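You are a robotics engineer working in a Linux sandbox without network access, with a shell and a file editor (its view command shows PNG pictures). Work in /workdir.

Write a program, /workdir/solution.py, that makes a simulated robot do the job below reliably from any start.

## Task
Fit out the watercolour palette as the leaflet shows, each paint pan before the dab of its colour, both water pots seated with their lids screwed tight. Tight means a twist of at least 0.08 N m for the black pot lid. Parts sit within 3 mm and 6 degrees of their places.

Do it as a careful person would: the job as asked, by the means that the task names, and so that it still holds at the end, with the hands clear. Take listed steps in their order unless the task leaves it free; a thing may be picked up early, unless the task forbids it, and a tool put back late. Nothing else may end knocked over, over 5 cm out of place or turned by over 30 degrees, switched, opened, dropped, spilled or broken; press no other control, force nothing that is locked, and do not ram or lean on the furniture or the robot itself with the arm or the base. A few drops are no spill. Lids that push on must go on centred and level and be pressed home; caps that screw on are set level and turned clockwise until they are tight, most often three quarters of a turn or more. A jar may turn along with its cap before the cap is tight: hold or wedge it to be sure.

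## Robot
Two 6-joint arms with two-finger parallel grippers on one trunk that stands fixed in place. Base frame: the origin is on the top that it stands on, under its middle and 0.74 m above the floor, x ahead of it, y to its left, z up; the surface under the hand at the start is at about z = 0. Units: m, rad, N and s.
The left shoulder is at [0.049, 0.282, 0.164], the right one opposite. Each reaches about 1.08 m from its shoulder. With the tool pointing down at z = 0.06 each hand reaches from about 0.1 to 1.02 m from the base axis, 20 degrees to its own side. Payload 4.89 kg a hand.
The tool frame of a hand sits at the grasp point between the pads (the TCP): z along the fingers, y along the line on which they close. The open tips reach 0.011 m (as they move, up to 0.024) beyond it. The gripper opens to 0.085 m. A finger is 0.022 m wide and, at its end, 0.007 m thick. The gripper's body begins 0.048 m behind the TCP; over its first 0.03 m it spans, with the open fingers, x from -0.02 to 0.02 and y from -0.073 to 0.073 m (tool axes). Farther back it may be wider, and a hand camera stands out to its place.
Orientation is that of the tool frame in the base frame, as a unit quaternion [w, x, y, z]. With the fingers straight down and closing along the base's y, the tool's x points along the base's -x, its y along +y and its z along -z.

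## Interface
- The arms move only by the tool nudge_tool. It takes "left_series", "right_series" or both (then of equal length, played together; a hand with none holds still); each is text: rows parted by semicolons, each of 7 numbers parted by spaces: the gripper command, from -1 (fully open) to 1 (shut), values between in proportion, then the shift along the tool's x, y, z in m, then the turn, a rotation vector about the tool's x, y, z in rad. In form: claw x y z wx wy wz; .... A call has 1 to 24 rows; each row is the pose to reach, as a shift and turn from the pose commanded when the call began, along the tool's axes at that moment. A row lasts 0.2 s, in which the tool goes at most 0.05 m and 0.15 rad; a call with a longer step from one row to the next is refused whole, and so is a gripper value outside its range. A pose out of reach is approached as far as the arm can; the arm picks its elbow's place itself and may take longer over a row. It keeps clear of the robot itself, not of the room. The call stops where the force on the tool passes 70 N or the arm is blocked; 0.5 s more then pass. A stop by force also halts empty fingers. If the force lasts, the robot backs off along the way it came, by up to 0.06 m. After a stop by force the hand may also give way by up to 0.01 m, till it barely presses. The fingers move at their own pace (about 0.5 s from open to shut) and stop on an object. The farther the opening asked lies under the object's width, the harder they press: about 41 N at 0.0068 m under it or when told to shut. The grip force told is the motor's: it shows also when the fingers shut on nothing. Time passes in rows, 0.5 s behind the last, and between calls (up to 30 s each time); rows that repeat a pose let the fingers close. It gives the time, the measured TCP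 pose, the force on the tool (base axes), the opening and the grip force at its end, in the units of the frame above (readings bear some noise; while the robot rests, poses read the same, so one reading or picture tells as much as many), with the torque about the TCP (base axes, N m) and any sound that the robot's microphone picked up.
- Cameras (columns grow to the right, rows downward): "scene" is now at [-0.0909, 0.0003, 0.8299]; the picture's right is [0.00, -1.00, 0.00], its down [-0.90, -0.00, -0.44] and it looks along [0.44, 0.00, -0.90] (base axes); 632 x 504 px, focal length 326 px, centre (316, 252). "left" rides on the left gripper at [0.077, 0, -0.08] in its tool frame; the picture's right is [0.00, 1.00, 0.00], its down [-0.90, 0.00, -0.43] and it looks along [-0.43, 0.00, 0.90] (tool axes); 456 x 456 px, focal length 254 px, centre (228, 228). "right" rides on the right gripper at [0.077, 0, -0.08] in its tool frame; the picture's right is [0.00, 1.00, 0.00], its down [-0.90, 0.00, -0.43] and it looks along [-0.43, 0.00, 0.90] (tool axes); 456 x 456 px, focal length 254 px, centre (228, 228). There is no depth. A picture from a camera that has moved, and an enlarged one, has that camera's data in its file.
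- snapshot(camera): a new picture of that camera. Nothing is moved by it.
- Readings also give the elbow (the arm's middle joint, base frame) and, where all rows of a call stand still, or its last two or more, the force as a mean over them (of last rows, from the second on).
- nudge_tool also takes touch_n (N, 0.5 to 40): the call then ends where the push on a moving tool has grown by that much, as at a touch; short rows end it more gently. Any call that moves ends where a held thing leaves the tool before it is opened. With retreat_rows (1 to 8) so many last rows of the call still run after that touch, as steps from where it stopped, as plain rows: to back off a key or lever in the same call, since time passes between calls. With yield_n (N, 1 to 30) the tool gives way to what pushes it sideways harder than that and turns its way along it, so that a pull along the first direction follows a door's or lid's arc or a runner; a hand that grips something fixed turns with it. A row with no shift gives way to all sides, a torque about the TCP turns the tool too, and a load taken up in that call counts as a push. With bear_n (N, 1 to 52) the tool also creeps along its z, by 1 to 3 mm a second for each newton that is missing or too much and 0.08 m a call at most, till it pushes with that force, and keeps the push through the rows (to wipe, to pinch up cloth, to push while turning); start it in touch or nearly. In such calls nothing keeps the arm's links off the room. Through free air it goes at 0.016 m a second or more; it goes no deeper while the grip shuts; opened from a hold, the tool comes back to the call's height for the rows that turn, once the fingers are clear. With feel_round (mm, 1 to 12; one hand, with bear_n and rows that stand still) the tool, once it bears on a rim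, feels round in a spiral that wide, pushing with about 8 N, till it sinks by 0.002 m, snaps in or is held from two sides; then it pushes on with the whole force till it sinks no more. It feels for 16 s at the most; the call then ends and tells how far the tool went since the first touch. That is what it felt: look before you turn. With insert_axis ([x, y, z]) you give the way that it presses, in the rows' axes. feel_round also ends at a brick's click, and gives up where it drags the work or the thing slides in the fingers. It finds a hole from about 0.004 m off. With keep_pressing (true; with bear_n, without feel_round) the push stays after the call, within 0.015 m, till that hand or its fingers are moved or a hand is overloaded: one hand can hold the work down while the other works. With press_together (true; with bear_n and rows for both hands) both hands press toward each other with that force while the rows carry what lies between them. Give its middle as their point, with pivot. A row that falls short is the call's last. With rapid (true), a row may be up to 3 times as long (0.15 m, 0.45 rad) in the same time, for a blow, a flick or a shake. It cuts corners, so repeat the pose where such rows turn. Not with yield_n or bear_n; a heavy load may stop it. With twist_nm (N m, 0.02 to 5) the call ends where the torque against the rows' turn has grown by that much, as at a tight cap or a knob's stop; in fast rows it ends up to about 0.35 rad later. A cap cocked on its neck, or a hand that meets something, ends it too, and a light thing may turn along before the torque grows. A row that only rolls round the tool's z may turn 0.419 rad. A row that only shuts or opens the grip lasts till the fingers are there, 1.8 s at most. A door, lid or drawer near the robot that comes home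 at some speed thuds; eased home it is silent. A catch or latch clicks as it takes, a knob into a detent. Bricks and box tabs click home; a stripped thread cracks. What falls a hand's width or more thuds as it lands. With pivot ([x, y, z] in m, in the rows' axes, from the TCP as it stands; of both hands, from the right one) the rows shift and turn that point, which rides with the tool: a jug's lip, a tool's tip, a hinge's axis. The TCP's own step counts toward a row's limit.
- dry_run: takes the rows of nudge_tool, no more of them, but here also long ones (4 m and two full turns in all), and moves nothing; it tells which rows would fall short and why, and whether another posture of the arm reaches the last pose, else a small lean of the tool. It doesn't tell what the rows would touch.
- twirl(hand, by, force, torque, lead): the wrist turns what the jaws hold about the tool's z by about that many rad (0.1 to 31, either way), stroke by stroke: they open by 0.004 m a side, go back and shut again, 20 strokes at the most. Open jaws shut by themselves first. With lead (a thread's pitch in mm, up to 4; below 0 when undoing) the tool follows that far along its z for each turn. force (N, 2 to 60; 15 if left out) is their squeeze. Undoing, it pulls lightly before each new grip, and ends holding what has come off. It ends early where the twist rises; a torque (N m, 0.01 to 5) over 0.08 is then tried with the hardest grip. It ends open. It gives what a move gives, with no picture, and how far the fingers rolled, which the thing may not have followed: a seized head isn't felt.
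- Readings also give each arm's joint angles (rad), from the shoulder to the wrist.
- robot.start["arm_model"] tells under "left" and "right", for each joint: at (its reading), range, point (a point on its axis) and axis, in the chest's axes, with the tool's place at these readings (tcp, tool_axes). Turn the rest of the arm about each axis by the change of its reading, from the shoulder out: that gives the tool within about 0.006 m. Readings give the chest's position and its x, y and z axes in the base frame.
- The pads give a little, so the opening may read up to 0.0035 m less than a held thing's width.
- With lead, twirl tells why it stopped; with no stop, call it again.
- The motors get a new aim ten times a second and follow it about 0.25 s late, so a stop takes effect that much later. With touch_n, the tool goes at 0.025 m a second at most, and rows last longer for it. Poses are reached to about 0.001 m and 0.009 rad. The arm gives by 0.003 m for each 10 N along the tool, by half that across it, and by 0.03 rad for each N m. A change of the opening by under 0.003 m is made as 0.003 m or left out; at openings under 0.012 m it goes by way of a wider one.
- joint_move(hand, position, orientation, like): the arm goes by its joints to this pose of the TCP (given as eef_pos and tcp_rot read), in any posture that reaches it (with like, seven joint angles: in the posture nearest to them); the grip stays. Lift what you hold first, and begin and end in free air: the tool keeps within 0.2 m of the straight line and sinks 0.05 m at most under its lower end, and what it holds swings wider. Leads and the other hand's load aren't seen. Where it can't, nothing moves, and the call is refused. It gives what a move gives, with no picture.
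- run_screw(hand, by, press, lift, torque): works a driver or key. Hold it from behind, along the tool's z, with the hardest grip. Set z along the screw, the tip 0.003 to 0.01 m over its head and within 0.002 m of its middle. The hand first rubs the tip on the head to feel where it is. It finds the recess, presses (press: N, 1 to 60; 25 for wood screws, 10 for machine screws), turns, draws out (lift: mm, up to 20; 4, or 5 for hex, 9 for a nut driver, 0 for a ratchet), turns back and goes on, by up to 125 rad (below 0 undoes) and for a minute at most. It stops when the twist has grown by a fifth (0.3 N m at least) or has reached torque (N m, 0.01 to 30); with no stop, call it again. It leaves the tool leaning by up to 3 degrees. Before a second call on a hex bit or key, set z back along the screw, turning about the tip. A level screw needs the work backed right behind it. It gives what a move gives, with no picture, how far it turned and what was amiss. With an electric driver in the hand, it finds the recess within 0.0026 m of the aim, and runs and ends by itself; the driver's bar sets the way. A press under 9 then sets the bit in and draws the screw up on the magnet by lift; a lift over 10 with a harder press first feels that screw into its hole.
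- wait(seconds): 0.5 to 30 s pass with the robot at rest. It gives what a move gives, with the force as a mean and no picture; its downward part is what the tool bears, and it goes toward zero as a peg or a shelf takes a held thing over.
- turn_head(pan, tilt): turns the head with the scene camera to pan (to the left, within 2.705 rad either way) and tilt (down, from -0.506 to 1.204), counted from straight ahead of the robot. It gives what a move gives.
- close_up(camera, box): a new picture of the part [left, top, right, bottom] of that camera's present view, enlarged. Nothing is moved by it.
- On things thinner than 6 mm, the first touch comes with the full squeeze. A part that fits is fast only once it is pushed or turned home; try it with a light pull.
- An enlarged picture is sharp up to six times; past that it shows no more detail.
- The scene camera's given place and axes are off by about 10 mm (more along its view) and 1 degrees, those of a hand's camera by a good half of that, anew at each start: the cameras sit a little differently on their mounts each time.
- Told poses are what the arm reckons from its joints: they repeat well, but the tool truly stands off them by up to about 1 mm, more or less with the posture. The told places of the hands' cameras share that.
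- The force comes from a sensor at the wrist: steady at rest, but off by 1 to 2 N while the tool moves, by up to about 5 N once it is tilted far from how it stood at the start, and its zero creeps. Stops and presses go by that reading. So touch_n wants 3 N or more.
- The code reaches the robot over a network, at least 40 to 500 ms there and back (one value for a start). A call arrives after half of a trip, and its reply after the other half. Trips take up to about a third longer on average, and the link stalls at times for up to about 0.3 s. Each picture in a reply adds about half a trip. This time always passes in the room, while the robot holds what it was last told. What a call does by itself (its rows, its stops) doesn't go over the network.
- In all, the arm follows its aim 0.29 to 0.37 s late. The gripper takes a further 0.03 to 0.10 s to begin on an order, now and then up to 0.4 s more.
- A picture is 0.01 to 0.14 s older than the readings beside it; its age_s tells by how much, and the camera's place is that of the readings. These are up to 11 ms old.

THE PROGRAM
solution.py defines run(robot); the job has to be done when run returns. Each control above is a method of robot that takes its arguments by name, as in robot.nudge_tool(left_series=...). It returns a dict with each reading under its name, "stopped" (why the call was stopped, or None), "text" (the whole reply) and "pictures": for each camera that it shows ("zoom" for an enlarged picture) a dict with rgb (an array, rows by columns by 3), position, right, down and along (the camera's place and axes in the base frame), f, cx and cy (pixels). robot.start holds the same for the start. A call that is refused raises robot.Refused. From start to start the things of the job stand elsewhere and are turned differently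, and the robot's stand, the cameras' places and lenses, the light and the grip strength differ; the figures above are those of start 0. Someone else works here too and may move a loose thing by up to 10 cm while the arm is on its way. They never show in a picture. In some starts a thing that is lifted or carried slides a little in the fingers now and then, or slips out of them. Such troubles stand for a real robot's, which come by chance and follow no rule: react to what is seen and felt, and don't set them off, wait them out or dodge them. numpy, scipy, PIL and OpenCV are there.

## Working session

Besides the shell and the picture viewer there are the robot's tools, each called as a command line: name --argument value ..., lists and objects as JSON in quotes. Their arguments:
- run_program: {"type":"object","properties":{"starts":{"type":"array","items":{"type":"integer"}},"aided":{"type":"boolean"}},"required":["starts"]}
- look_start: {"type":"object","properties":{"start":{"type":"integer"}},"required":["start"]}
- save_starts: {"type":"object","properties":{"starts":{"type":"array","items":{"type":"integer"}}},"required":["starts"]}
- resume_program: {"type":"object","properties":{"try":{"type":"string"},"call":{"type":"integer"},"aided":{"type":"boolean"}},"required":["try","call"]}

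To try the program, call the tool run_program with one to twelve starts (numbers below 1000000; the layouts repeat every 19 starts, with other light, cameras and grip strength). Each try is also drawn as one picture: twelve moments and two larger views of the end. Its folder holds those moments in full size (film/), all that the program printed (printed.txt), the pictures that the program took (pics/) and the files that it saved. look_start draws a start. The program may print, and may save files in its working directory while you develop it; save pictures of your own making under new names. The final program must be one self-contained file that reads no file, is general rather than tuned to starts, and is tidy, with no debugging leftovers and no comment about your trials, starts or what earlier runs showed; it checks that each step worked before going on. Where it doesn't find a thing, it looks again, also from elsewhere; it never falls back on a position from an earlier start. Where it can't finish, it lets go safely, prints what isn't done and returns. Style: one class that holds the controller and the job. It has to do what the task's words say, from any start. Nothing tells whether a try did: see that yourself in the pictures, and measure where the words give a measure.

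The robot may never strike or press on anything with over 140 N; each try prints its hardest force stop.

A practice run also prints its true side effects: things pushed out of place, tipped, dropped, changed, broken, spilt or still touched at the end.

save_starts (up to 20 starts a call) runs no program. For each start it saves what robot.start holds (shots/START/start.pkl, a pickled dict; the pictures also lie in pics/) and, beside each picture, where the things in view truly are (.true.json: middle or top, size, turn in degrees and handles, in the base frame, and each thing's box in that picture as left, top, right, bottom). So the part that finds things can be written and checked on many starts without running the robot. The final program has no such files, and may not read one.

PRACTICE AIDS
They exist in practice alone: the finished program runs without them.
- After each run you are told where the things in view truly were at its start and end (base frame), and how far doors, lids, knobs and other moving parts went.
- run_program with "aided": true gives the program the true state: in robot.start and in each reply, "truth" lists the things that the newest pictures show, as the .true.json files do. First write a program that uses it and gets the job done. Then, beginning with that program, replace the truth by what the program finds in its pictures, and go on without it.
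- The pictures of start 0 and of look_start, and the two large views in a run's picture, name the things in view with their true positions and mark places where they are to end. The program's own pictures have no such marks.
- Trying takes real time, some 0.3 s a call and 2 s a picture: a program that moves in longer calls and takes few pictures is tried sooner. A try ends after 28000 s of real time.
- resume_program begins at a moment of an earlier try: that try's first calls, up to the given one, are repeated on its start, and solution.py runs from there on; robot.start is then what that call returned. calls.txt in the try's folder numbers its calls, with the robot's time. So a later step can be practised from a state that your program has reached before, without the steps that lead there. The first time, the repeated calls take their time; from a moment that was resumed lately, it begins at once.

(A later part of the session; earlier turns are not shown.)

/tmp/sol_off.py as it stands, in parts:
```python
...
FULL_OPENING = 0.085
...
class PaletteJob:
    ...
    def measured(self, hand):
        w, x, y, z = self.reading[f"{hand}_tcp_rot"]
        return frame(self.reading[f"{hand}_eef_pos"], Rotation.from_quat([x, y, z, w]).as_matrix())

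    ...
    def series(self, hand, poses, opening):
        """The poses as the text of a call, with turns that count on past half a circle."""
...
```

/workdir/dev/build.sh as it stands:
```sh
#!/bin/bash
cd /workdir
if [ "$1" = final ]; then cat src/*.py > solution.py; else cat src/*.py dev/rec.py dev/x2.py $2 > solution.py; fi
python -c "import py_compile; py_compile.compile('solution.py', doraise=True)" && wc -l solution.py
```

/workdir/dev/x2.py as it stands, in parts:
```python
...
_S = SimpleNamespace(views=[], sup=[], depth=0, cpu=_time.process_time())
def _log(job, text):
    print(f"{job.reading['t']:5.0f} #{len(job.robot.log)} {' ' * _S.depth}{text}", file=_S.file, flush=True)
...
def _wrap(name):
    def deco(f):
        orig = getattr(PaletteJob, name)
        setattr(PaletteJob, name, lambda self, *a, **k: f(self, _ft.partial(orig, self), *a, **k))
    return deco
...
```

```bash
cd /workdir && export OMP_NUM_THREADS=1 OPENBLAS_NUM_THREADS=1 && python dev/chk.py runs/030_* 2>&1 | tail -60
```

```text
030_start150 pans 1.5 tilt 0 pal 5 l0.4/1 l0.6/0 b0.6/0 b1.3/0 d1.2/0 d1.1/0 maxtries 3 {'FEEL': 1, 'holds': 1, 'go': 2, 'STOP': 1}
030_start151 pans 1.0 tilt 0 pal 1 l0.2/1 l0.7/1 b0.8/0 b0.7/1 d0.8/0 d0.7/0 maxtries 3 {'FEEL': 2, 'holds': 1, 'go': 1}
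030_start152 pans 1.9 tilt 0 pal 1 l0.7/1 l1.1/1 b1.4/0 b0.7/0 d0.9/0 d1.1/0 maxtries 6 {'FEEL': 1, 'holds': 2, 'go': 3, 'STOP': 2}
030_start153 pans 1.8 tilt 0 pal 2 l0.5/1 l0.4/1 b0.6/0 b0.4/0 d1.0/0 d1.0/0 maxtries 4 {'FEEL': 4}
030_start154 pans 1.1 tilt 0 pal 0 l0.3/2 l0.1/1 b0.7/1 b0.9/0 d0.7/0 d0.6/0 maxtries 3 {}
030_start155 pans 0.8 tilt 0 pal 2 l1.4/2 l1.6/1 b1.4/0 b1.8/0 d0.9/0 d1.1/0 maxtries 4 {'FEEL': 4, 'go': 1}
030_start156 pans 1.2 tilt 0 pal 2 l0.2/1 l0.6/1 b1.1/1 b1.2/1 d0.8/0 d0.9/0 maxtries 3 {'FEEL': 4}
030_start157 pans 1.3 tilt 0 pal 2 l0.4/1 l0.2/1 b0.5/0 b0.7/0 d1.0/0 d0.9/0 maxtries 3 {'FEEL': 4}
030_start158 pans 1.3 tilt 0 pal 1 l1.5/1 l1.3/2 b1.1/1 b0.9/1 d0.4/0 d1.3/0 maxtries 3 {'again': 1, 'go': 3}
030_start159 pans 1.1 tilt 0 pal 0 l1.3/0 l1.4/2 b0.7/0 b1.3/0 d1.2/0 d0.9/0 maxtries 4 {}
030_start160 pans 2.0 tilt 0 pal 1 l0.5/1 l0.7/1 b1.2/0 b0.2/1 d1.0/0 d0.9/0 maxtries 5 {'FEEL': 4, 'press': 1}
030_start161 pans 1.8 tilt 0 pal 1 l0.6/1 l0.4/1 b1.0/0 b0.6/0 d1.2/0 d1.1/0 maxtries 4 {}
```

```bash
cd /workdir && ls dev; cat dev/rec.py; grep -h "holds FAILED" runs/0{16,17,18,19,25,26,27,28,30}_*/log.txt | awk '{print $5}' | sort | uniq -c; grep -h -B1 -A3 "holds FAILED 0.03[67]" runs/0{25,26,27,28,30}_*/log.txt | cut -c1-220
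```

```text
a1.py
a2.py
a3.py
a4.py
b0.py
b1.py
b2.py
b3.py
b4.py
ba.py
base.py
build.sh
c1.py
c2.py
chk.py
chk2.py
d1.py
dbg.py
e1.py
e2.py
e3.py
ed.py
f1.py
fp.py
g1.py
g2.py
h1.py
h2.py
h3.py
h4.py
h5.py
hy.py
hz0.py
hz1.py
hz2.py
hz3.py
k1.py
l1.py
l2.py
l3.py
l4.py
l5.py
l6.py
l7.py
m1.py
m2.py
m3.py
mkwalls.py
off.py
p1.py
p2.py
p3.py
q1.py
q2.py
q3.py
q4.py
rec.py
s1.py
s10.py
s2.py
s3.py
s4.py
s5.py
s6.py
s7.py
s8.py
s9.py
show.py
t1.py
t2.py
v.py
vis0.py
w1.py
w2.py
x1.py
x2.py
x3.py
y1.py
z1.py


# ---- dev recorder
import pickle as _pickle, time as _time
_CAP = 1700
class _Rec:
    def __init__(s, robot):
        s._r = robot; s.start = robot.start; s.Refused = robot.Refused; s.log = []; s.views = []
    def __getattr__(s, name):
        def call(**kw):
            if len(s.log) > _CAP: raise RuntimeError('dev cap on calls')
            try:
                r = getattr(s._r, name)(**kw)
            except s.Refused as e:
                s.log.append((name, kw, 'REFUSED ' + str(e))); print('DBG refused', name, e); raise
            q = dict(r)
            if 'pictures' in q: q['pictures'] = {k: {a: b for a, b in v.items() if a != 'rgb'} for k, v in q['pictures'].items()}
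            s.log.append((name, kw, q))
            return r
        return call
    def save(s, **extra):
        _pickle.dump(dict(start=s.start, log=s.log, dbg=s.views, **extra), open('rec.pkl', 'wb'))
      2 0.012
      2 0.021
     16 0.032
      3 0.036
      3 0.05
  669 #459   go FAILED right [0.31 0.09 0.09] [ 0.  0. -1.]
  669 #459   holds FAILED 0.036 0.0241 at [ 418.8 -159.2   88. ]
  687 #483   palette ag [0.9 0.9] n 422 d[-0.77  1.26  0.  ] r[0. 0. 0.]
  687 #483 STOCK [ 0.42 -0.16  0.01] r0.13 views 3 cpu 1 gone [] new 1 ['pot@[ 451 -234   28] tilt 0 ag 0.87 ev 0.33'] missing {}
  687 #483 PLAN water pot 1 try 2 pot@[ 451 -234   28] tilt 0 right cost 0.99 w 0.036 lean 0/0 
--
  515 #439   go FAILED right [0.44 0.01 0.09] [ 0.  0. -1.]
  515 #439   holds FAILED 0.036 0.0244 at [ 430.7 -355.9   88.6]
  524 #454   go FAILED right [ 0.5  -0.42  0.22] [-0.21  0.28 -0.94]
  528 #461   palette ag [] n 0 d[0. 0. 0.] r[0. 0. 0.]
  528 #461 STOCK [ 0.43 -0.36  0.01] r0.13 views 3 cpu 1 gone [] new 1 ['pot@[ 432 -374   28] tilt 1 ag 0.88 ev 0.35'] missing {}
--
  568 #414   again ag 0.85 d[-0.03 -0.36 -0.01] r[-0.1 -0.1  0.1]
  580 #420   holds FAILED 0.036 0.0304 at [140.9  43.5  88. ]
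  608 #449   palette ag [0.98 0.98] n 333 d[-0.87 -0.18  0.  ] r[ 0.   0.  -0.2]
  608 #449 STOCK [ 0.39 -0.14  0.01] r0.13 views 3 cpu 1 gone [] new 1 ['pot@[ 394 -147   28] tilt 1 ag 0.89 ev 0.34'] missing {}
  608 #449 PLAN water pot 2 try 2 pot@[ 394 -147   28] tilt 1 right cost 0.99 w 0.036 lean 1/0 
```

```bash
cd /workdir && cat > dev/inj.py <<'E'

# ---- dev fault injection: let a carried part go at a random row
_R = np.random.default_rng(); _S.drops = {}
_P = dict(pan=0.05, pot=0.4, lid=0.5, brush=0.4, dish=0.3)
@_wrap('play')
def _(job, f, hand, poses, opening=None, **k):
    load = job.load
    if load and not k and len(poses) > 6 and opening is not None and _R.random() < _P[load.part.kind] and _S.drops.get(load.part.kind, 0) < 2 and np.linalg.norm((poses[-1] - poses[0])[:2, 3]) > 0.1:
        _S.drops[load.part.kind] = _S.drops.get(load.part.kind, 0) + 1
        poses = list(poses)[:18]; n = int(_R.integers(1, len(poses)))
        poses = poses[:n + 3]
        (key, text), = job.series(hand, poses, opening).items(); rows = [r.split() for r in text.split(';')]
        for r in rows[n:]: r[0] = f"{np.clip(1 - 2 * (load.width + 0.008) / FULL_OPENING, -1, 1):.4f}"
        _log(job, f"INJECT {load.part.kind} at {poses[n][:3, 3] * 1000} row {n}"); print('inject', load.part.kind)
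        try:
            job.reading.update(job.robot.nudge_tool(**{key: ';'.join(' '.join(r) for r in rows)}))
        except job.robot.Refused:
            return f(hand, poses, opening)
        job.aim[hand] = job.measured(hand)
        f(hand, [job.aim[hand]] * 2, opening)
        return "left the tool"
    return f(hand, poses, opening, **k)
E
dev/build.sh dev dev/inj.py
```

```text
1912 solution.py
```

run_program --starts '[162,163,164,165,166,167,168,169]' --aided true

```text
start 162: the program ran to its end; ended at 1037 s after 805 calls; force stops 0; side effects: none; picture: runs/031_start162/film.png
truly, at the start (base frame, m): studio palette middle [0.318, 0.085, 0.018], turned -90.0 degrees; yellow paint pan middle [0.226, 0.47, 0.017], turned -173.0 degrees; orange paint pan middle [0.346, 0.502, 0.017], turned -22.0 degrees; red paint pan middle [0.369, 0.45, 0.017], turned -128.0 degrees; pink paint pan middle [0.272, 0.283, 0.017], turned -115.0 degrees; blue paint pan middle [0.318, 0.336, 0.017], turned 75.0 degrees; teal paint pan middle [0.413, 0.432, 0.017], turned -175.0 degrees; green paint pan middle [0.354, 0.284, 0.017], turned -141.0 degrees; beige paint pan middle [0.433, 0.387, 0.017], turned 4.0 degrees; brown paint pan middle [0.421, 0.533, 0.017], turned 44.0 degrees; grey paint pan middle [0.407, 0.321, 0.017], turned 126.0 degrees; black paint pan middle [0.503, 0.384, 0.013], turned -28.0 degrees; square water pot middle [0.438, -0.187, 0.028], turned -149.0 degrees; white mixing dish middle [0.453, -0.36, 0.017], turned 4.0 degrees; square water pot middle [0.394, -0.252, 0.028], turned -149.0 degrees; white mixing dish middle [0.333, -0.31, 0.018], turned -88.0 degrees
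truly, at the end (base frame, m): studio palette middle [0.318, 0.085, 0.018], turned -90.0 degrees; yellow paint pan middle [0.389, 0.213, 0.023], turned 90.0 degrees; orange paint pan middle [0.389, 0.18, 0.023], turned -90.0 degrees; red paint pan middle [0.389, 0.147, 0.023], turned 90.0 degrees; pink paint pan middle [0.39, 0.114, 0.023], turned 90.0 degrees; purple paint pan middle [0.39, 0.081, 0.023], turned -90.0 degrees; blue paint pan middle [0.39, 0.048, 0.023], turned -90.0 degrees; teal paint pan middle [0.33, 0.213, 0.023], turned 90.0 degrees; green paint pan middle [0.329, 0.18, 0.023], turned 90.0 degrees; beige paint pan middle [0.329, 0.147, 0.023], turned -90.0 degrees; brown paint pan middle [0.33, 0.114, 0.023], turned -90.0 degrees; grey paint pan middle [0.33, 0.081, 0.023], turned 90.0 degrees; black paint pan middle [0.33, 0.048, 0.023], turned -90.0 degrees; square water pot middle [0.392, -0.027, 0.03], turned 179.0 degrees; white mixing dish middle [0.246, -0.025, 0.024], turned -176.0 degrees; square water pot middle [0.322, -0.027, 0.03], turned 179.0 degrees
inject dish
tries [3, 2, 3, 2, 2, 2, 2, 2, 2, 2, 2, 2, 2, 2, 2, 2, 4, 2, 4, 3]
The palette is fitted out.
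cpu 61

start 163: the program ran to its end; ended at 2316 s after 1364 calls; force stops 0; side effects: none; picture: runs/031_start163/film.png
truly, at the start (base frame, m): studio palette middle [0.256, -0.023, 0.018], turned -87.0 degrees; yellow paint pan middle [0.455, 0.409, 0.017], turned 35.0 degrees; orange paint pan middle [0.432, 0.161, 0.015], turned 36.0 degrees; red paint pan middle [0.451, 0.243, 0.017], turned 168.0 degrees; pink paint pan middle [0.292, 0.216, 0.017], turned 59.0 degrees; purple paint pan middle [0.231, 0.325, 0.017], turned 110.0 degrees; teal paint pan middle [0.515, 0.309, 0.013], turned -126.0 degrees; green paint pan middle [0.383, 0.437, 0.013], turned -138.0 degrees; beige paint pan middle [0.401, 0.341, 0.017], turned 86.0 degrees; brown paint pan middle [0.316, 0.167, 0.017], turned 88.0 degrees; grey paint pan middle [0.35, 0.359, 0.017], turned 149.0 degrees; black paint pan middle [0.281, 0.36, 0.017], turned -41.0 degrees; square water pot middle [0.477, -0.228, 0.028], turned 87.0 degrees; white mixing dish middle [0.505, -0.392, 0.018], turned 35.0 degrees; square water pot middle [0.447, -0.303, 0.028], turned 64.0 degrees; white mixing dish middle [0.36, -0.443, 0.018], turned 33.0 degrees
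truly, at the end (base frame, m): studio palette middle [0.256, -0.028, 0.018], turned -88.0 degrees; yellow paint pan middle [0.322, 0.104, 0.023], turned -88.0 degrees; orange paint pan middle [0.324, 0.071, 0.023], turned -88.0 degrees; red paint pan middle [0.325, 0.038, 0.023], turned 92.0 degrees; pink paint pan middle [0.326, 0.005, 0.023], turned -87.0 degrees; purple paint pan middle [0.328, -0.028, 0.023], turned 92.0 degrees; blue paint pan middle [0.33, -0.061, 0.023], turned -88.0 degrees; teal paint pan middle [0.262, 0.101, 0.023], turned 92.0 degrees; green paint pan middle [0.264, 0.068, 0.023], turned 92.0 degrees; beige paint pan middle [0.265, 0.035, 0.023], turned -88.0 degrees; brown paint pan middle [0.267, 0.002, 0.023], turned 93.0 degrees; grey paint pan middle [0.268, -0.031, 0.023], turned 93.0 degrees; black paint pan middle [0.27, -0.064, 0.023], turned -87.0 degrees; square water pot middle [0.335, -0.136, 0.03], turned 92.0 degrees; white mixing dish middle [0.189, -0.14, 0.024], turned 104.0 degrees; square water pot middle [0.265, -0.139, 0.03], turned -89.0 degrees
inject pot
inject pot
inject lid
inject brush
inject brush
tries [2, 2, 2, 2, 3, 3, 2, 2, 2, 2, 2, 2, 4, 5, 9, 2, 6, 2, 2, 2]
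The palette is fitted out.
cpu 1236

start 164: the program ran to its end; ended at 1498 s after 971 calls; force stops 0; side effects: none; picture: runs/031_start164/film.png
truly, at the start (base frame, m): studio palette middle [0.318, -0.015, 0.018], turned -90.0 degrees; yellow paint pan middle [0.387, 0.297, 0.017], turned 73.0 degrees; orange paint pan middle [0.467, 0.166, 0.017], turned -31.0 degrees; red paint pan middle [0.207, 0.259, 0.017], turned -83.0 degrees; pink paint pan middle [0.237, 0.165, 0.015], turned -159.0 degrees; purple paint pan middle [0.418, 0.432, 0.014], turned -34.0 degrees; blue paint pan middle [0.272, 0.439, 0.013], turned 158.0 degrees; teal paint pan middle [0.312, 0.307, 0.017], turned -151.0 degrees; green paint pan middle [0.283, 0.257, 0.017], turned 84.0 degrees; beige paint pan middle [0.453, 0.327, 0.017], turned -7.0 degrees; brown paint pan middle [0.36, 0.18, 0.017], turned -44.0 degrees; grey paint pan middle [0.311, 0.39, 0.017], turned 3.0 degrees; black paint pan middle [0.206, 0.437, 0.014], turned -3.0 degrees; square water pot middle [0.442, -0.35, 0.028], turned -47.0 degrees; white mixing dish middle [0.474, -0.431, 0.018], turned 12.0 degrees; square water pot middle [0.189, -0.204, 0.024], turned 103.0 degrees
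truly, at the end (base frame, m): studio palette middle [0.318, -0.015, 0.018], turned -90.0 degrees; yellow paint pan middle [0.389, 0.113, 0.023], turned -90.0 degrees; orange paint pan middle [0.39, 0.08, 0.023], turned -90.0 degrees; red paint pan middle [0.39, 0.047, 0.023], turned -90.0 degrees; pink paint pan middle [0.39, 0.014, 0.023], turned -90.0 degrees; purple paint pan middle [0.39, -0.019, 0.023], turned -90.0 degrees; blue paint pan middle [0.39, -0.052, 0.023], turned 90.0 degrees; teal paint pan middle [0.329, 0.113, 0.023], turned 90.0 degrees; green paint pan middle [0.33, 0.08, 0.023], turned 90.0 degrees; beige paint pan middle [0.33, 0.047, 0.023], turned -90.0 degrees; brown paint pan middle [0.33, 0.014, 0.023], turned -90.0 degrees; grey paint pan middle [0.33, -0.019, 0.023], turned -90.0 degrees; black paint pan middle [0.33, -0.052, 0.023], turned -90.0 degrees; square water pot middle [0.322, -0.127, 0.03], turned -1.0 degrees; white mixing dish middle [0.246, -0.125, 0.024], turned 75.0 degrees; square water pot middle [0.392, -0.127, 0.03], turned 89.0 degrees
inject pan
inject brush
inject brush
inject dish
tries [2, 2, 2, 3, 2, 6, 2, 2, 2, 2, 2, 5, 2, 2, 2, 2, 7, 2, 3, 2]
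The palette is fitted out.
cpu 127

start 165: the program ran to its end; ended at 1756 s after 1701 calls; force stops 0; side effects: none; picture: runs/031_start165/film.png
truly, at the start (base frame, m): studio palette middle [0.379, -0.02, 0.018], turned 88.0 degrees; yellow paint pan middle [0.369, 0.262, 0.017], turned 168.0 degrees; orange paint pan middle [0.487, 0.178, 0.017], turned 121.0 degrees; red paint pan middle [0.398, 0.435, 0.008], turned -97.0 degrees; pink paint pan middle [0.502, 0.291, 0.017], turned -43.0 degrees; purple paint pan middle [0.373, 0.348, 0.017], turned 134.0 degrees; blue paint pan middle [0.318, 0.212, 0.017], turned 123.0 degrees; teal paint pan middle [0.209, 0.434, 0.008], turned -83.0 degrees; green paint pan middle [0.224, 0.384, 0.017], turned -84.0 degrees; beige paint pan middle [0.454, 0.244, 0.017], turned 109.0 degrees; brown paint pan middle [0.499, 0.401, 0.017], turned 139.0 degrees; grey paint pan middle [0.447, 0.305, 0.017], turned 131.0 degrees; black paint pan middle [0.379, 0.205, 0.017], turned 74.0 degrees; square water pot middle [0.465, -0.265, 0.028], turned 61.0 degrees; white mixing dish middle [0.441, -0.461, 0.018], turned -77.0 degrees; square water pot middle [0.312, -0.4, 0.028], turned -179.0 degrees
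truly, at the end (base frame, m): studio palette middle [0.378, -0.021, 0.018], turned 88.0 degrees; yellow paint pan middle [0.302, -0.146, 0.023], turned 88.0 degrees; orange paint pan middle [0.303, -0.113, 0.023], turned 88.0 degrees; red paint pan middle [0.304, -0.08, 0.023], turned 88.0 degrees; pink paint pan middle [0.306, -0.047, 0.023], turned -92.0 degrees; purple paint pan middle [0.306, -0.014, 0.023], turned 88.0 degrees; blue paint pan middle [0.308, 0.019, 0.023], turned 88.0 degrees; teal paint pan middle [0.361, -0.148, 0.023], turned 88.0 degrees; green paint pan middle [0.363, -0.115, 0.023], turned 88.0 degrees; beige paint pan middle [0.364, -0.082, 0.023], turned 88.0 degrees; brown paint pan middle [0.365, -0.049, 0.023], turned 88.0 degrees; grey paint pan middle [0.367, -0.016, 0.023], turned 88.0 degrees; black paint pan middle [0.368, 0.017, 0.023], turned -92.0 degrees; square water pot middle [0.308, 0.094, 0.03], turned 87.0 degrees; white mixing dish middle [0.452, 0.021, 0.024], turned 6.0 degrees; square water pot middle [0.378, 0.092, 0.03], turned -93.0 degrees
inject pan
inject pan
inject pot
inject lid
inject brush
tries [2, 2, 2, 2, 2, 2, 6, 3, 2, 2, 2, 2, 3, 2, 3, 24, 25, 2, 2, 2]
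tries [0, 0, 0, 0, 0, 0, 0, 0, 0, 0, 0, 0, 0, 0, 0, 24, 24, 0, 0, 0]
Traceback (most recent call last):
  File "solution.py", line 1884, in run
    job.work()
    ~~~~~~~~^^
  File "solution.py", line 1723, in work
    self.fill_slots()
    ~~~~~~~~~~~~~~~^^
  File "solution.py", line 1789, in <lambda>
    setattr(PaletteJob, name, lambda self, *a, **k: f(self, _ft.partial(orig, self), *a, **k))
                                                    ~^^^^^^^^^^^^^^^^^^^^^^^^^^^^^^^^^^^^^^^^
  File "solution.py", line 1820, in _
    f(); _log(job, f"ROUND tries {[s.tries for s in job.slots]}"); print('tries', [s.tries for s in job.slots])
    ~^^
  File "solution.py", line 1712, in fill_slots
    self.advance(slot)
    ~~~~~~~~~~~~^^^^^^
  File "solution.py", line 1680, in advance
    self.search_table(slot.kind)
    ~~~~~~~~~~~~~~~~~^^^^^^^^^^^
  File "solution.py", line 1189, in search_table
    look()
    ~~~~^^
  File "solution.py", line 1173, in survey
    views = self.look_around(hand, middle, radius)
  File "solution.py", line 1088, in look_around
    views.append(self.hide_fingers(self.photo(hand, region, 2)))
                                   ~~~~~~~~~~^^^^^^^^^^^^^^^^^
  File "solution.py", line 1789, in <lambda>
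    setattr(PaletteJob, name, lambda self, *a, **k: f(self, _ft.partial(orig, self), *a, **k))
                                                    ~^^^^^^^^^^^^^^^^^^^^^^^^^^^^^^^^^^^^^^^^
  File "solution.py", line 1797, in _
    v = f(*a, **k); v.call = len(job.robot.log); _S.views.append(v); return v
  File "solution.py", line 318, in photo
    return self.make_view(camera, [[self.robot.close_up(camera=camera, box=box)["pictures"]["zoom"] for box in row] for row in boxes])
                                    ~~~~~~~~~~~~~~~~~~~^^^^^^^^^^^^^^^^^^^^^^^^
  File "solution.py", line 1760, in call
    if len(s.log) > _CAP: raise RuntimeError('dev cap on calls')
                          ^^^^^^^^^^^^^^^^^^^^^^^^^^^^^^^^^^^^^^
RuntimeError: dev cap on calls

cpu 278

start 166: the program ran to its end; ended at 1323 s after 914 calls; force stops 0; side effects: none; picture: runs/031_start166/film.png
truly, at the start (base frame, m): studio palette middle [0.305, -0.051, 0.018], turned -180.0 degrees; yellow paint pan middle [0.342, 0.442, 0.011], turned 86.0 degrees; orange paint pan middle [0.457, 0.151, 0.011], turned -97.0 degrees; red paint pan middle [0.283, 0.282, 0.017], turned -17.0 degrees; pink paint pan middle [0.408, 0.357, 0.017], turned -163.0 degrees; purple paint pan middle [0.452, 0.373, 0.017], turned -153.0 degrees; blue paint pan middle [0.248, 0.434, 0.014], turned 35.0 degrees; teal paint pan middle [0.224, 0.357, 0.017], turned 103.0 degrees; green paint pan middle [0.319, 0.363, 0.017], turned 124.0 degrees; beige paint pan middle [0.375, 0.203, 0.017], turned 27.0 degrees; brown paint pan middle [0.418, 0.228, 0.017], turned 174.0 degrees; grey paint pan middle [0.469, 0.31, 0.017], turned 133.0 degrees; black paint pan middle [0.179, 0.199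, 0.011], turned 164.0 degrees; square water pot middle [0.486, -0.244, 0.028], turned 13.0 degrees; white mixing dish middle [0.474, -0.447, 0.018], turned -115.0 degrees; square water pot middle [0.265, -0.451, 0.028], turned 81.0 degrees
truly, at the end (base frame, m): studio palette middle [0.304, -0.049, 0.018], turned 179.0 degrees; yellow paint pan middle [0.431, -0.122, 0.023], turned -1.0 degrees; orange paint pan middle [0.398, -0.122, 0.023], turned -1.0 degrees; red paint pan middle [0.365, -0.122, 0.023], turned -1.0 degrees; pink paint pan middle [0.332, -0.121, 0.023], turned 179.0 degrees; purple paint pan middle [0.299, -0.121, 0.023], turned 179.0 degrees; blue paint pan middle [0.266, -0.121, 0.023], turned 180.0 degrees; teal paint pan middle [0.432, -0.062, 0.023], turned 179.0 degrees; green paint pan middle [0.399, -0.062, 0.023], turned 179.0 degrees; beige paint pan middle [0.365, -0.062, 0.023], turned 0.0 degrees; brown paint pan middle [0.332, -0.061, 0.023], turned 179.0 degrees; grey paint pan middle [0.3, -0.061, 0.023], turned 179.0 degrees; black paint pan middle [0.266, -0.061, 0.023], turned 179.0 degrees; square water pot middle [0.191, -0.122, 0.03], turned -1.0 degrees; white mixing dish middle [0.194, 0.025, 0.024], turned -27.0 degrees; square water pot middle [0.192, -0.052, 0.03], turned 178.0 degrees
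inject lid
inject lid
tries [4, 2, 2, 2, 2, 4, 3, 2, 2, 2, 2, 2, 2, 2, 11, 2, 2, 2, 2, 2]
The palette is fitted out.
cpu 81

start 167: the program ran to its end; ended at 988 s after 851 calls; force stops 0; side effects: none; picture: runs/031_start167/film.png
truly, at the start (base frame, m): studio palette middle [0.289, 0.113, 0.018], turned -8.0 degrees; yellow paint pan middle [0.377, 0.453, 0.017], turned -36.0 degrees; pink paint pan middle [0.459, 0.516, 0.015], turned -118.0 degrees; teal paint pan middle [0.176, 0.415, 0.017], turned -42.0 degrees; green paint pan middle [0.161, 0.287, 0.017], turned 52.0 degrees; beige paint pan middle [0.461, 0.412, 0.014], turned 79.0 degrees; brown paint pan middle [0.257, 0.388, 0.017], turned -139.0 degrees; grey paint pan middle [0.395, 0.304, 0.017], turned -4.0 degrees; black paint pan middle [0.226, 0.309, 0.017], turned -74.0 degrees; square water pot middle [0.343, -0.17, 0.028], turned 26.0 degrees; white mixing dish middle [0.362, -0.315, 0.018], turned -92.0 degrees; square water pot middle [0.413, -0.203, 0.028], turned -39.0 degrees; white mixing dish middle [0.283, -0.341, 0.018], turned 91.0 degrees; red watercolour brush middle [0.151, -0.217, 0.023], turned -92.0 degrees; blue watercolour brush middle [0.2, -0.234, 0.023], turned -92.0 degrees; black pot lid middle [0.25, -0.145, 0.016], turned -123.0 degrees
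truly, at the end (base frame, m): studio palette middle [0.286, 0.114, 0.018], turned -8.0 degrees; yellow paint pan middle [0.17, 0.203, 0.023], turned -8.0 degrees; orange paint pan middle [0.202, 0.199, 0.023], turned 172.0 degrees; red paint pan middle [0.235, 0.194, 0.023], turned -8.0 degrees; pink paint pan middle [0.268, 0.19, 0.023], turned 172.0 degrees; purple paint pan middle [0.301, 0.185, 0.023], turned -8.0 degrees; blue paint pan middle [0.333, 0.181, 0.023], turned -8.0 degrees; teal paint pan middle [0.161, 0.144, 0.023], turned -8.0 degrees; green paint pan middle [0.194, 0.14, 0.023], turned 172.0 degrees; beige paint pan middle [0.227, 0.135, 0.023], turned -8.0 degrees; brown paint pan middle [0.26, 0.13, 0.023], turned 172.0 degrees; grey paint pan middle [0.292, 0.126, 0.023], turned -8.0 degrees; black paint pan middle [0.325, 0.121, 0.023], turned -8.0 degrees; square water pot middle [0.408, 0.172, 0.03], turned 81.0 degrees; white mixing dish middle [0.321, 0.037, 0.024], turned -42.0 degrees; square water pot middle [0.398, 0.103, 0.03], turned -9.0 degrees
inject pan
tries [3, 2, 3, 2, 2, 3, 6, 3, 4, 2, 2, 3, 2, 3, 2, 2, 2, 2, 2, 2]
The palette is fitted out.
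cpu 62

start 168: the program ran to its end; ended at 3312 s after 1701 calls; force stops 0; side effects: none; picture: runs/031_start168/film.png
truly, at the start (base frame, m): studio palette middle [0.301, 0.087, 0.018], turned -90.0 degrees; yellow paint pan middle [0.426, 0.462, 0.017], turned 176.0 degrees; orange paint pan middle [0.491, 0.272, 0.017], turned -22.0 degrees; red paint pan middle [0.469, 0.483, 0.017], turned 171.0 degrees; pink paint pan middle [0.396, 0.325, 0.017], turned -49.0 degrees; purple paint pan middle [0.245, 0.311, 0.017], turned -129.0 degrees; teal paint pan middle [0.302, 0.468, 0.017], turned -180.0 degrees; green paint pan middle [0.488, 0.386, 0.017], turned 0.0 degrees; beige paint pan middle [0.411, 0.529, 0.016], turned -155.0 degrees; grey paint pan middle [0.218, 0.266, 0.017], turned 109.0 degrees; black paint pan middle [0.293, 0.541, 0.008], turned -91.0 degrees; square water pot middle [0.42, -0.266, 0.028], turned -61.0 degrees; white mixing dish middle [0.294, -0.362, 0.018], turned 165.0 degrees; square water pot middle [0.138, -0.284, 0.025], turned 141.0 degrees; white mixing dish middle [0.443, -0.188, 0.018], turned 42.0 degrees; red watercolour brush middle [0.198, -0.221, 0.023], turned -99.0 degrees
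truly, at the end (base frame, m): studio palette middle [0.3, 0.087, 0.018], turned -90.0 degrees; yellow paint pan middle [0.372, 0.215, 0.023], turned 90.0 degrees; orange paint pan middle [0.372, 0.182, 0.023], turned -90.0 degrees; red paint pan middle [0.372, 0.149, 0.023], turned 90.0 degrees; pink paint pan middle [0.372, 0.116, 0.023], turned -90.0 degrees; purple paint pan middle [0.372, 0.084, 0.023], turned -90.0 degrees; blue paint pan middle [0.372, 0.05, 0.023], turned 90.0 degrees; teal paint pan middle [0.312, 0.215, 0.023], turned 90.0 degrees; green paint pan middle [0.312, 0.182, 0.023], turned -90.0 degrees; beige paint pan middle [0.312, 0.149, 0.023], turned 90.0 degrees; brown paint pan middle [0.312, 0.116, 0.023], turned 90.0 degrees; grey paint pan middle [0.312, 0.083, 0.023], turned 90.0 degrees; black paint pan middle [0.312, 0.05, 0.023], turned 90.0 degrees; square water pot middle [0.375, -0.025, 0.03], turned -90.0 degrees; white mixing dish middle [0.229, -0.023, 0.024], turned -139.0 degrees; square water pot middle [0.305, -0.025, 0.03], turned 0.0 degrees
inject pot
inject brush
inject brush
tries [3, 2, 2, 2, 2, 2, 2, 3, 2, 3, 2, 2, 2, 4, 2, 2, 24, 2, 2, 2]
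Traceback (most recent call last):
  File "solution.py", line 1884, in run
    job.work()
    ~~~~~~~~^^
  File "solution.py", line 1723, in work
    self.fill_slots()
    ~~~~~~~~~~~~~~~^^
  File "solution.py", line 1789, in <lambda>
    setattr(PaletteJob, name, lambda self, *a, **k: f(self, _ft.partial(orig, self), *a, **k))
                                                    ~^^^^^^^^^^^^^^^^^^^^^^^^^^^^^^^^^^^^^^^^
  File "solution.py", line 1820, in _
    f(); _log(job, f"ROUND tries {[s.tries for s in job.slots]}"); print('tries', [s.tries for s in job.slots])
    ~^^
  File "solution.py", line 1712, in fill_slots
    self.advance(slot)
    ~~~~~~~~~~~~^^^^^^
  File "solution.py", line 1680, in advance
    self.search_table(slot.kind)
    ~~~~~~~~~~~~~~~~~^^^^^^^^^^^
  File "solution.py", line 1189, in search_table
    look()
    ~~~~^^
  File "solution.py", line 1173, in survey
    views = self.look_around(hand, middle, radius)
  File "solution.py", line 1088, in look_around
    views.append(self.hide_fingers(self.photo(hand, region, 2)))
                                   ~~~~~~~~~~^^^^^^^^^^^^^^^^^
  File "solution.py", line 1789, in <lambda>
    setattr(PaletteJob, name, lambda self, *a, **k: f(self, _ft.partial(orig, self), *a, **k))
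                                                    ~^^^^^^^^^^^^^^^^^^^^^^^^^^^^^^^^^^^^^^^^
  File "solution.py", line 1797, in _
    v = f(*a, **k); v.call = len(job.robot.log); _S.views.append(v); return v
  File "solution.py", line 318, in photo
    return self.make_view(camera, [[self.robot.close_up(camera=camera, box=box)["pictures"]["zoom"] for box in row] for row in boxes])
                                    ~~~~~~~~~~~~~~~~~~~^^^^^^^^^^^^^^^^^^^^^^^^
  File "solution.py", line 1760, in call
    if len(s.log) > _CAP: raise RuntimeError('dev cap on calls')
                          ^^^^^^^^^^^^^^^^^^^^^^^^^^^^^^^^^^^^^^
RuntimeError: dev cap on calls

cpu 3534

start 169: the program ran to its end; ended at 1044 s after 743 calls; force stops 0; side effects: none; picture: runs/031_start169/film.png
truly, at the start (base frame, m): studio palette middle [0.325, 0.005, 0.018], turned -2.0 degrees; yellow paint pan middle [0.388, 0.244, 0.017], turned -98.0 degrees; orange paint pan middle [0.325, 0.194, 0.017], turned -151.0 degrees; red paint pan middle [0.278, 0.441, 0.011], turned 68.0 degrees; pink paint pan middle [0.214, 0.42, 0.017], turned -89.0 degrees; purple paint pan middle [0.441, 0.413, 0.015], turned 129.0 degrees; blue paint pan middle [0.243, 0.245, 0.017], turned -175.0 degrees; teal paint pan middle [0.268, 0.342, 0.017], turned -77.0 degrees; green paint pan middle [0.203, 0.176, 0.017], turned 179.0 degrees; beige paint pan middle [0.395, 0.322, 0.017], turned 114.0 degrees; brown paint pan middle [0.331, 0.265, 0.017], turned 54.0 degrees; grey paint pan middle [0.491, 0.41, 0.015], turned -14.0 degrees; black paint pan middle [0.243, 0.168, 0.017], turned -163.0 degrees; square water pot middle [0.431, -0.364, 0.028], turned 6.0 degrees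; white mixing dish middle [0.438, -0.439, 0.018], turned 25.0 degrees; square water pot middle [0.376, -0.32, 0.028], turned -14.0 degrees
truly, at the end (base frame, m): studio palette middle [0.324, 0.004, 0.018], turned -2.0 degrees; yellow paint pan middle [0.199, 0.081, 0.023], turned 178.0 degrees; orange paint pan middle [0.232, 0.08, 0.023], turned 178.0 degrees; red paint pan middle [0.265, 0.079, 0.023], turned -2.0 degrees; pink paint pan middle [0.298, 0.077, 0.023], turned 178.0 degrees; purple paint pan middle [0.331, 0.076, 0.023], turned -3.0 degrees; blue paint pan middle [0.364, 0.075, 0.023], turned 178.0 degrees; teal paint pan middle [0.197, 0.021, 0.023], turned -2.0 degrees; green paint pan middle [0.23, 0.019, 0.023], turned 178.0 degrees; beige paint pan middle [0.263, 0.018, 0.023], turned 178.0 degrees; brown paint pan middle [0.296, 0.017, 0.023], turned -2.0 degrees; grey paint pan middle [0.329, 0.016, 0.023], turned -2.0 degrees; black paint pan middle [0.362, 0.015, 0.023], turned 178.0 degrees; square water pot middle [0.437, 0.005, 0.03], turned -3.0 degrees; white mixing dish middle [0.366, -0.069, 0.024], turned 85.0 degrees; square water pot middle [0.439, 0.075, 0.03], turned -93.0 degrees
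inject pot
tries [3, 2, 2, 3, 2, 2, 3, 2, 2, 2, 2, 2, 3, 4, 2, 2, 2, 2, 2, 2]
The palette is fitted out.
cpu 60
```

```bash
cd /workdir && export OMP_NUM_THREADS=1 OPENBLAS_NUM_THREADS=1 && python dev/chk.py runs/031_* 2>&1 | tail -60
```

```text
031_start162 pans 1.1 tilt 0 pal 0 l1.3/0 l1.2/1 b1.0/0 b1.2/1 d0.9/0 d1.0/0 maxtries 4 {'FEEL': 1, 'holds': 3, 'go': 4, 'STOP': 2}
031_start163 pans 2.2 tilt 0 pal 5 l0.6/2 l1.1/1 b0.4/0 b1.2/0 d1.2/0 d1.3/0 maxtries 9 {'FEEL': 2, 'holds': 4, 'go': 24, 'NONE': 1}
031_start164 pans 1.1 tilt 0 pal 0 l1.1/2 l1.0/2 b0.8/1 b0.8/1 d1.0/1 d0.7/0 maxtries 7 {'FEEL': 1, 'holds': 4, 'again': 1, 'go': 4}
031_start165 pans 1.2 tilt 0 pal 1 l1.0/1 l0.5/5? b3.0/1? REVERSED b1.8/0 d0.9/0 d0.8/0 maxtries 1 {'FEEL': 2, 'holds': 5, 'go': 54, 'NONE': 16, 'STOP': 2}
031_start166 pans 1.3 tilt 0 pal 2 l0.3/1 l0.4/1 b0.6/0 b0.4/0 d1.1/0 d1.2/0 maxtries 11 {'FEEL': 4, 'press': 5, 'holds': 2, 'go': 3}
031_start167 pans 1.2 tilt 0 pal 3 l0.8/1 l1.3/1 b0.5/0 b0.3/1 d1.1/0 d0.6/0 maxtries 6 {'FEEL': 2, 'press': 1, 'holds': 2, 'go': 4}
031_start168 pans 1.1 tilt 0 pal 1 l1.2/1 l1.6/1 b2.3/0? REVERSED b1.0/1 d1.0/0 d1.0/0 maxtries 4 {'FEEL': 1, 'holds': 3, 'go': 93, 'NONE': 2}
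031_start169 pans 1.1 tilt 0 pal 1 l0.5/1 l0.8/1 b0.7/0 b1.0/1 d1.0/0 d0.8/0 maxtries 4 {'FEEL': 1, 'holds': 1, 'again': 1, 'go': 4}
```

```bash
cd /workdir && for s in 165; do echo == $s; grep -E "INJECT|FAILED|STOP|SOUND|STOCK|NONE|confirm|STAGE|cpu|PLAN (lid|red|blue|mix)" runs/031_start$s/log.txt | grep -v "go FAILED" | cut -c1-230 | sed -n 12,62p; done
```

```text
== 165
  358 #295 PLAN paint pan 7 try 3 pan@[231 436   8] tilt 1 right cost 2.80 w 0.032 lean 49/50 STAGE [0.36 0.46 0.01] tilt 0
  375 #306 INJECT pan at [252.3  431.65  81.14] row 3
  378 #308   holds FAILED 0.032 0.0195 at [282.5 437.7  80.8]
  396 #332 STOCK [0.28 0.44 0.01] r0.13 views 3 cpu 1 gone [] new 1 ['pan@[238 455   8] tilt 1 ag 0.95 ev 0.37'] missing {}
  396 #332 PLAN paint pan 7 try 4 pan@[238 455   8] tilt 1 left cost 1.38 w 0.032 lean 29/30 STAGE [0.36 0.46 0.01] tilt 0
  451 #374 PLAN paint pan 8 try 1 pan@[225 385  17] tilt 1 left cost 1.80 w 0.021 lean 19/20 STAGE [0.36 0.37 0.02] tilt 0
  649 #522 INJECT pot at [ 428.17 -181.21   88.07] row 3
  652 #524   holds FAILED 0.036 0.0245 at [ 407.  -133.1   88. ]
  665 #546 STOCK [ 0.41 -0.13  0.01] r0.13 views 3 cpu 4 gone [] new 1 ['pot@[ 445 -197   24] tilt 20 ag 0.90 ev 0.35'] missing {}
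  728 #592 PLAN lid of water pot 1 try 1 lid@[ 279 -231   16] tilt 0 right cost 0.52 w 0.037 lean 0/0 
  739 #601 INJECT lid at [302.41  24.    88.54] row 5
  743 #603   holds FAILED 0.037 0.0245 at [308.5  94.3  90.9]
  762 #628 STOCK [0.31 0.09 0.01] r0.13 views 3 cpu 7 gone [] new 0 [] missing {'lid': np.int64(1)}
  783 #650 confirm pan@[306 -46  23] tilt 0 paint pan 4 ag 0.52 n 271 d[0. 0. 0.] r[0. 0. 0.]
  783 #650 STOCK [0.31 0.09 0.01] r0.20 views 3 cpu 8 gone [] new 0 [] missing {'lid': np.int64(1)}
  805 #672 STOCK [0.35 0.29 0.01] r0.22 views 3 cpu 7 gone [] new 0 [] missing {'lid': np.int64(1)}
  829 #695 STOCK [ 0.33 -0.34  0.01] r0.22 views 3 cpu 7 gone [] new 0 [] missing {'lid': np.int64(1)}
  854 #718 confirm pan@[305 -47  23] tilt 0 paint pan 4 ag 0.50 n 311 d[0. 0. 0.] r[0. 0. 0.]
  854 #718 STOCK [ 0.38 -0.02  0.01] r0.20 views 3 cpu 9 gone [] new 0 [] missing {'lid': np.int64(1)}
  879 #741 STOCK [0.22 0.5  0.01] r0.20 views 3 cpu 8 gone [] new 0 [] missing {'lid': np.int64(1)}
  900 #762 STOCK [0.22 0.2  0.01] r0.20 views 3 cpu 7 gone [] new 0 [] missing {'lid': np.int64(1)}
  924 #785 confirm pan@[305 -48  23] tilt 0 paint pan 4 ag 0.47 n 279 d[0. 0. 0.] r[0. 0. 0.]
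  924 #785 STOCK [ 0.22 -0.2   0.01] r0.20 views 3 cpu 6 gone [] new 0 [] missing {'lid': np.int64(1)}
  943 #806 STOCK [ 0.22 -0.5   0.01] r0.20 views 3 cpu 6 gone [] new 0 [] missing {'lid': np.int64(1)}
  963 #829 STOCK [0.48 0.5  0.01] r0.20 views 3 cpu 4 gone [] new 0 [] missing {'lid': np.int64(1)}
  980 #850 STOCK [0.48 0.2  0.01] r0.20 views 3 cpu 7 gone [] new 0 [] missing {'lid': np.int64(1)}
 1003 #873 STOCK [ 0.48 -0.2   0.01] r0.20 views 3 cpu 6 gone [] new 0 [] missing {'lid': np.int64(1)}
 1019 #887 STOCK [ 0.48 -0.5   0.01] r0.20 views 2 cpu 2 gone [] new 0 [] missing {'lid': np.int64(1)}
 1019 #887 PLAN lid of water pot 1 try 2 lid@[ 208 -228   17] tilt 2 right cost 0.56 w 0.037 lean 8/10 
 1130 #946 PLAN red brush try 1 brush@[ 216 -333   23] tilt 1 right cost 0.13 w 0.012 lean 14/14 
 1141 #955 INJECT brush at [ 235.89 -327.96   90.86] row 2
 1145 #957   holds FAILED 0.012 0.0 at [ 253.3 -306.2   91.1]
 1158 #979 STOCK [ 0.25 -0.31  0.01] r0.19 views 3 cpu 5 gone [] new 1 ['brush@[ 242 -330   15] tilt 1 ag 0.97 ev 0.40'] missing {}
 1158 #979 PLAN red brush try 2 brush@[ 242 -330   15] tilt 1 NONE
 1176 #1000 STOCK [ 0.24 -0.33  0.01] r0.19 views 3 cpu 1 gone [] new 0 [] missing {}
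 1176 #1000 PLAN red brush try 5 brush@[ 242 -330   15] tilt 0 NONE
 1190 #1022 STOCK [ 0.24 -0.33  0.01] r0.19 views 3 cpu 1 gone [] new 0 [] missing {}
 1190 #1022 PLAN red brush try 8 brush@[ 242 -330   15] tilt 0 NONE
 1203 #1044 STOCK [ 0.24 -0.33  0.01] r0.19 views 3 cpu 1 gone [] new 0 [] missing {}
 1203 #1044 PLAN red brush try 11 brush@[ 242 -330   16] tilt 0 NONE
 1216 #1065 STOCK [ 0.24 -0.33  0.01] r0.19 views 3 cpu 1 gone [] new 0 [] missing {}
 1216 #1065 PLAN red brush try 14 brush@[ 242 -330   17] tilt 0 NONE
 1228 #1086 STOCK [ 0.24 -0.33  0.01] r0.19 views 3 cpu 1 gone [] new 0 [] missing {}
 1228 #1086 PLAN red brush try 17 brush@[ 242 -330   16] tilt 0 NONE
 1242 #1107 STOCK [ 0.24 -0.33  0.01] r0.19 views 3 cpu 1 gone [] new 0 [] missing {}
 1242 #1107 PLAN red brush try 20 brush@[ 242 -329   16] tilt 0 NONE
 1255 #1128 STOCK [ 0.24 -0.33  0.01] r0.19 views 3 cpu 1 gone [] new 0 [] missing {}
 1255 #1128 PLAN red brush try 23 brush@[ 242 -329   15] tilt 1 NONE
 1268 #1149 STOCK [ 0.24 -0.33  0.01] r0.19 views 3 cpu 1 gone [] new 0 [] missing {}
 1268 #1149 PLAN blue brush try 1 brush@[ 266 -348   24] tilt 0 right cost 0.42 w 0.012 lean 29/29 
 1299 #1171 PLAN mixing dish 1 try 1 dish@[ 440 -461   19] tilt 1 right cost 0.65 w 0.05 lean 1/0 
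```

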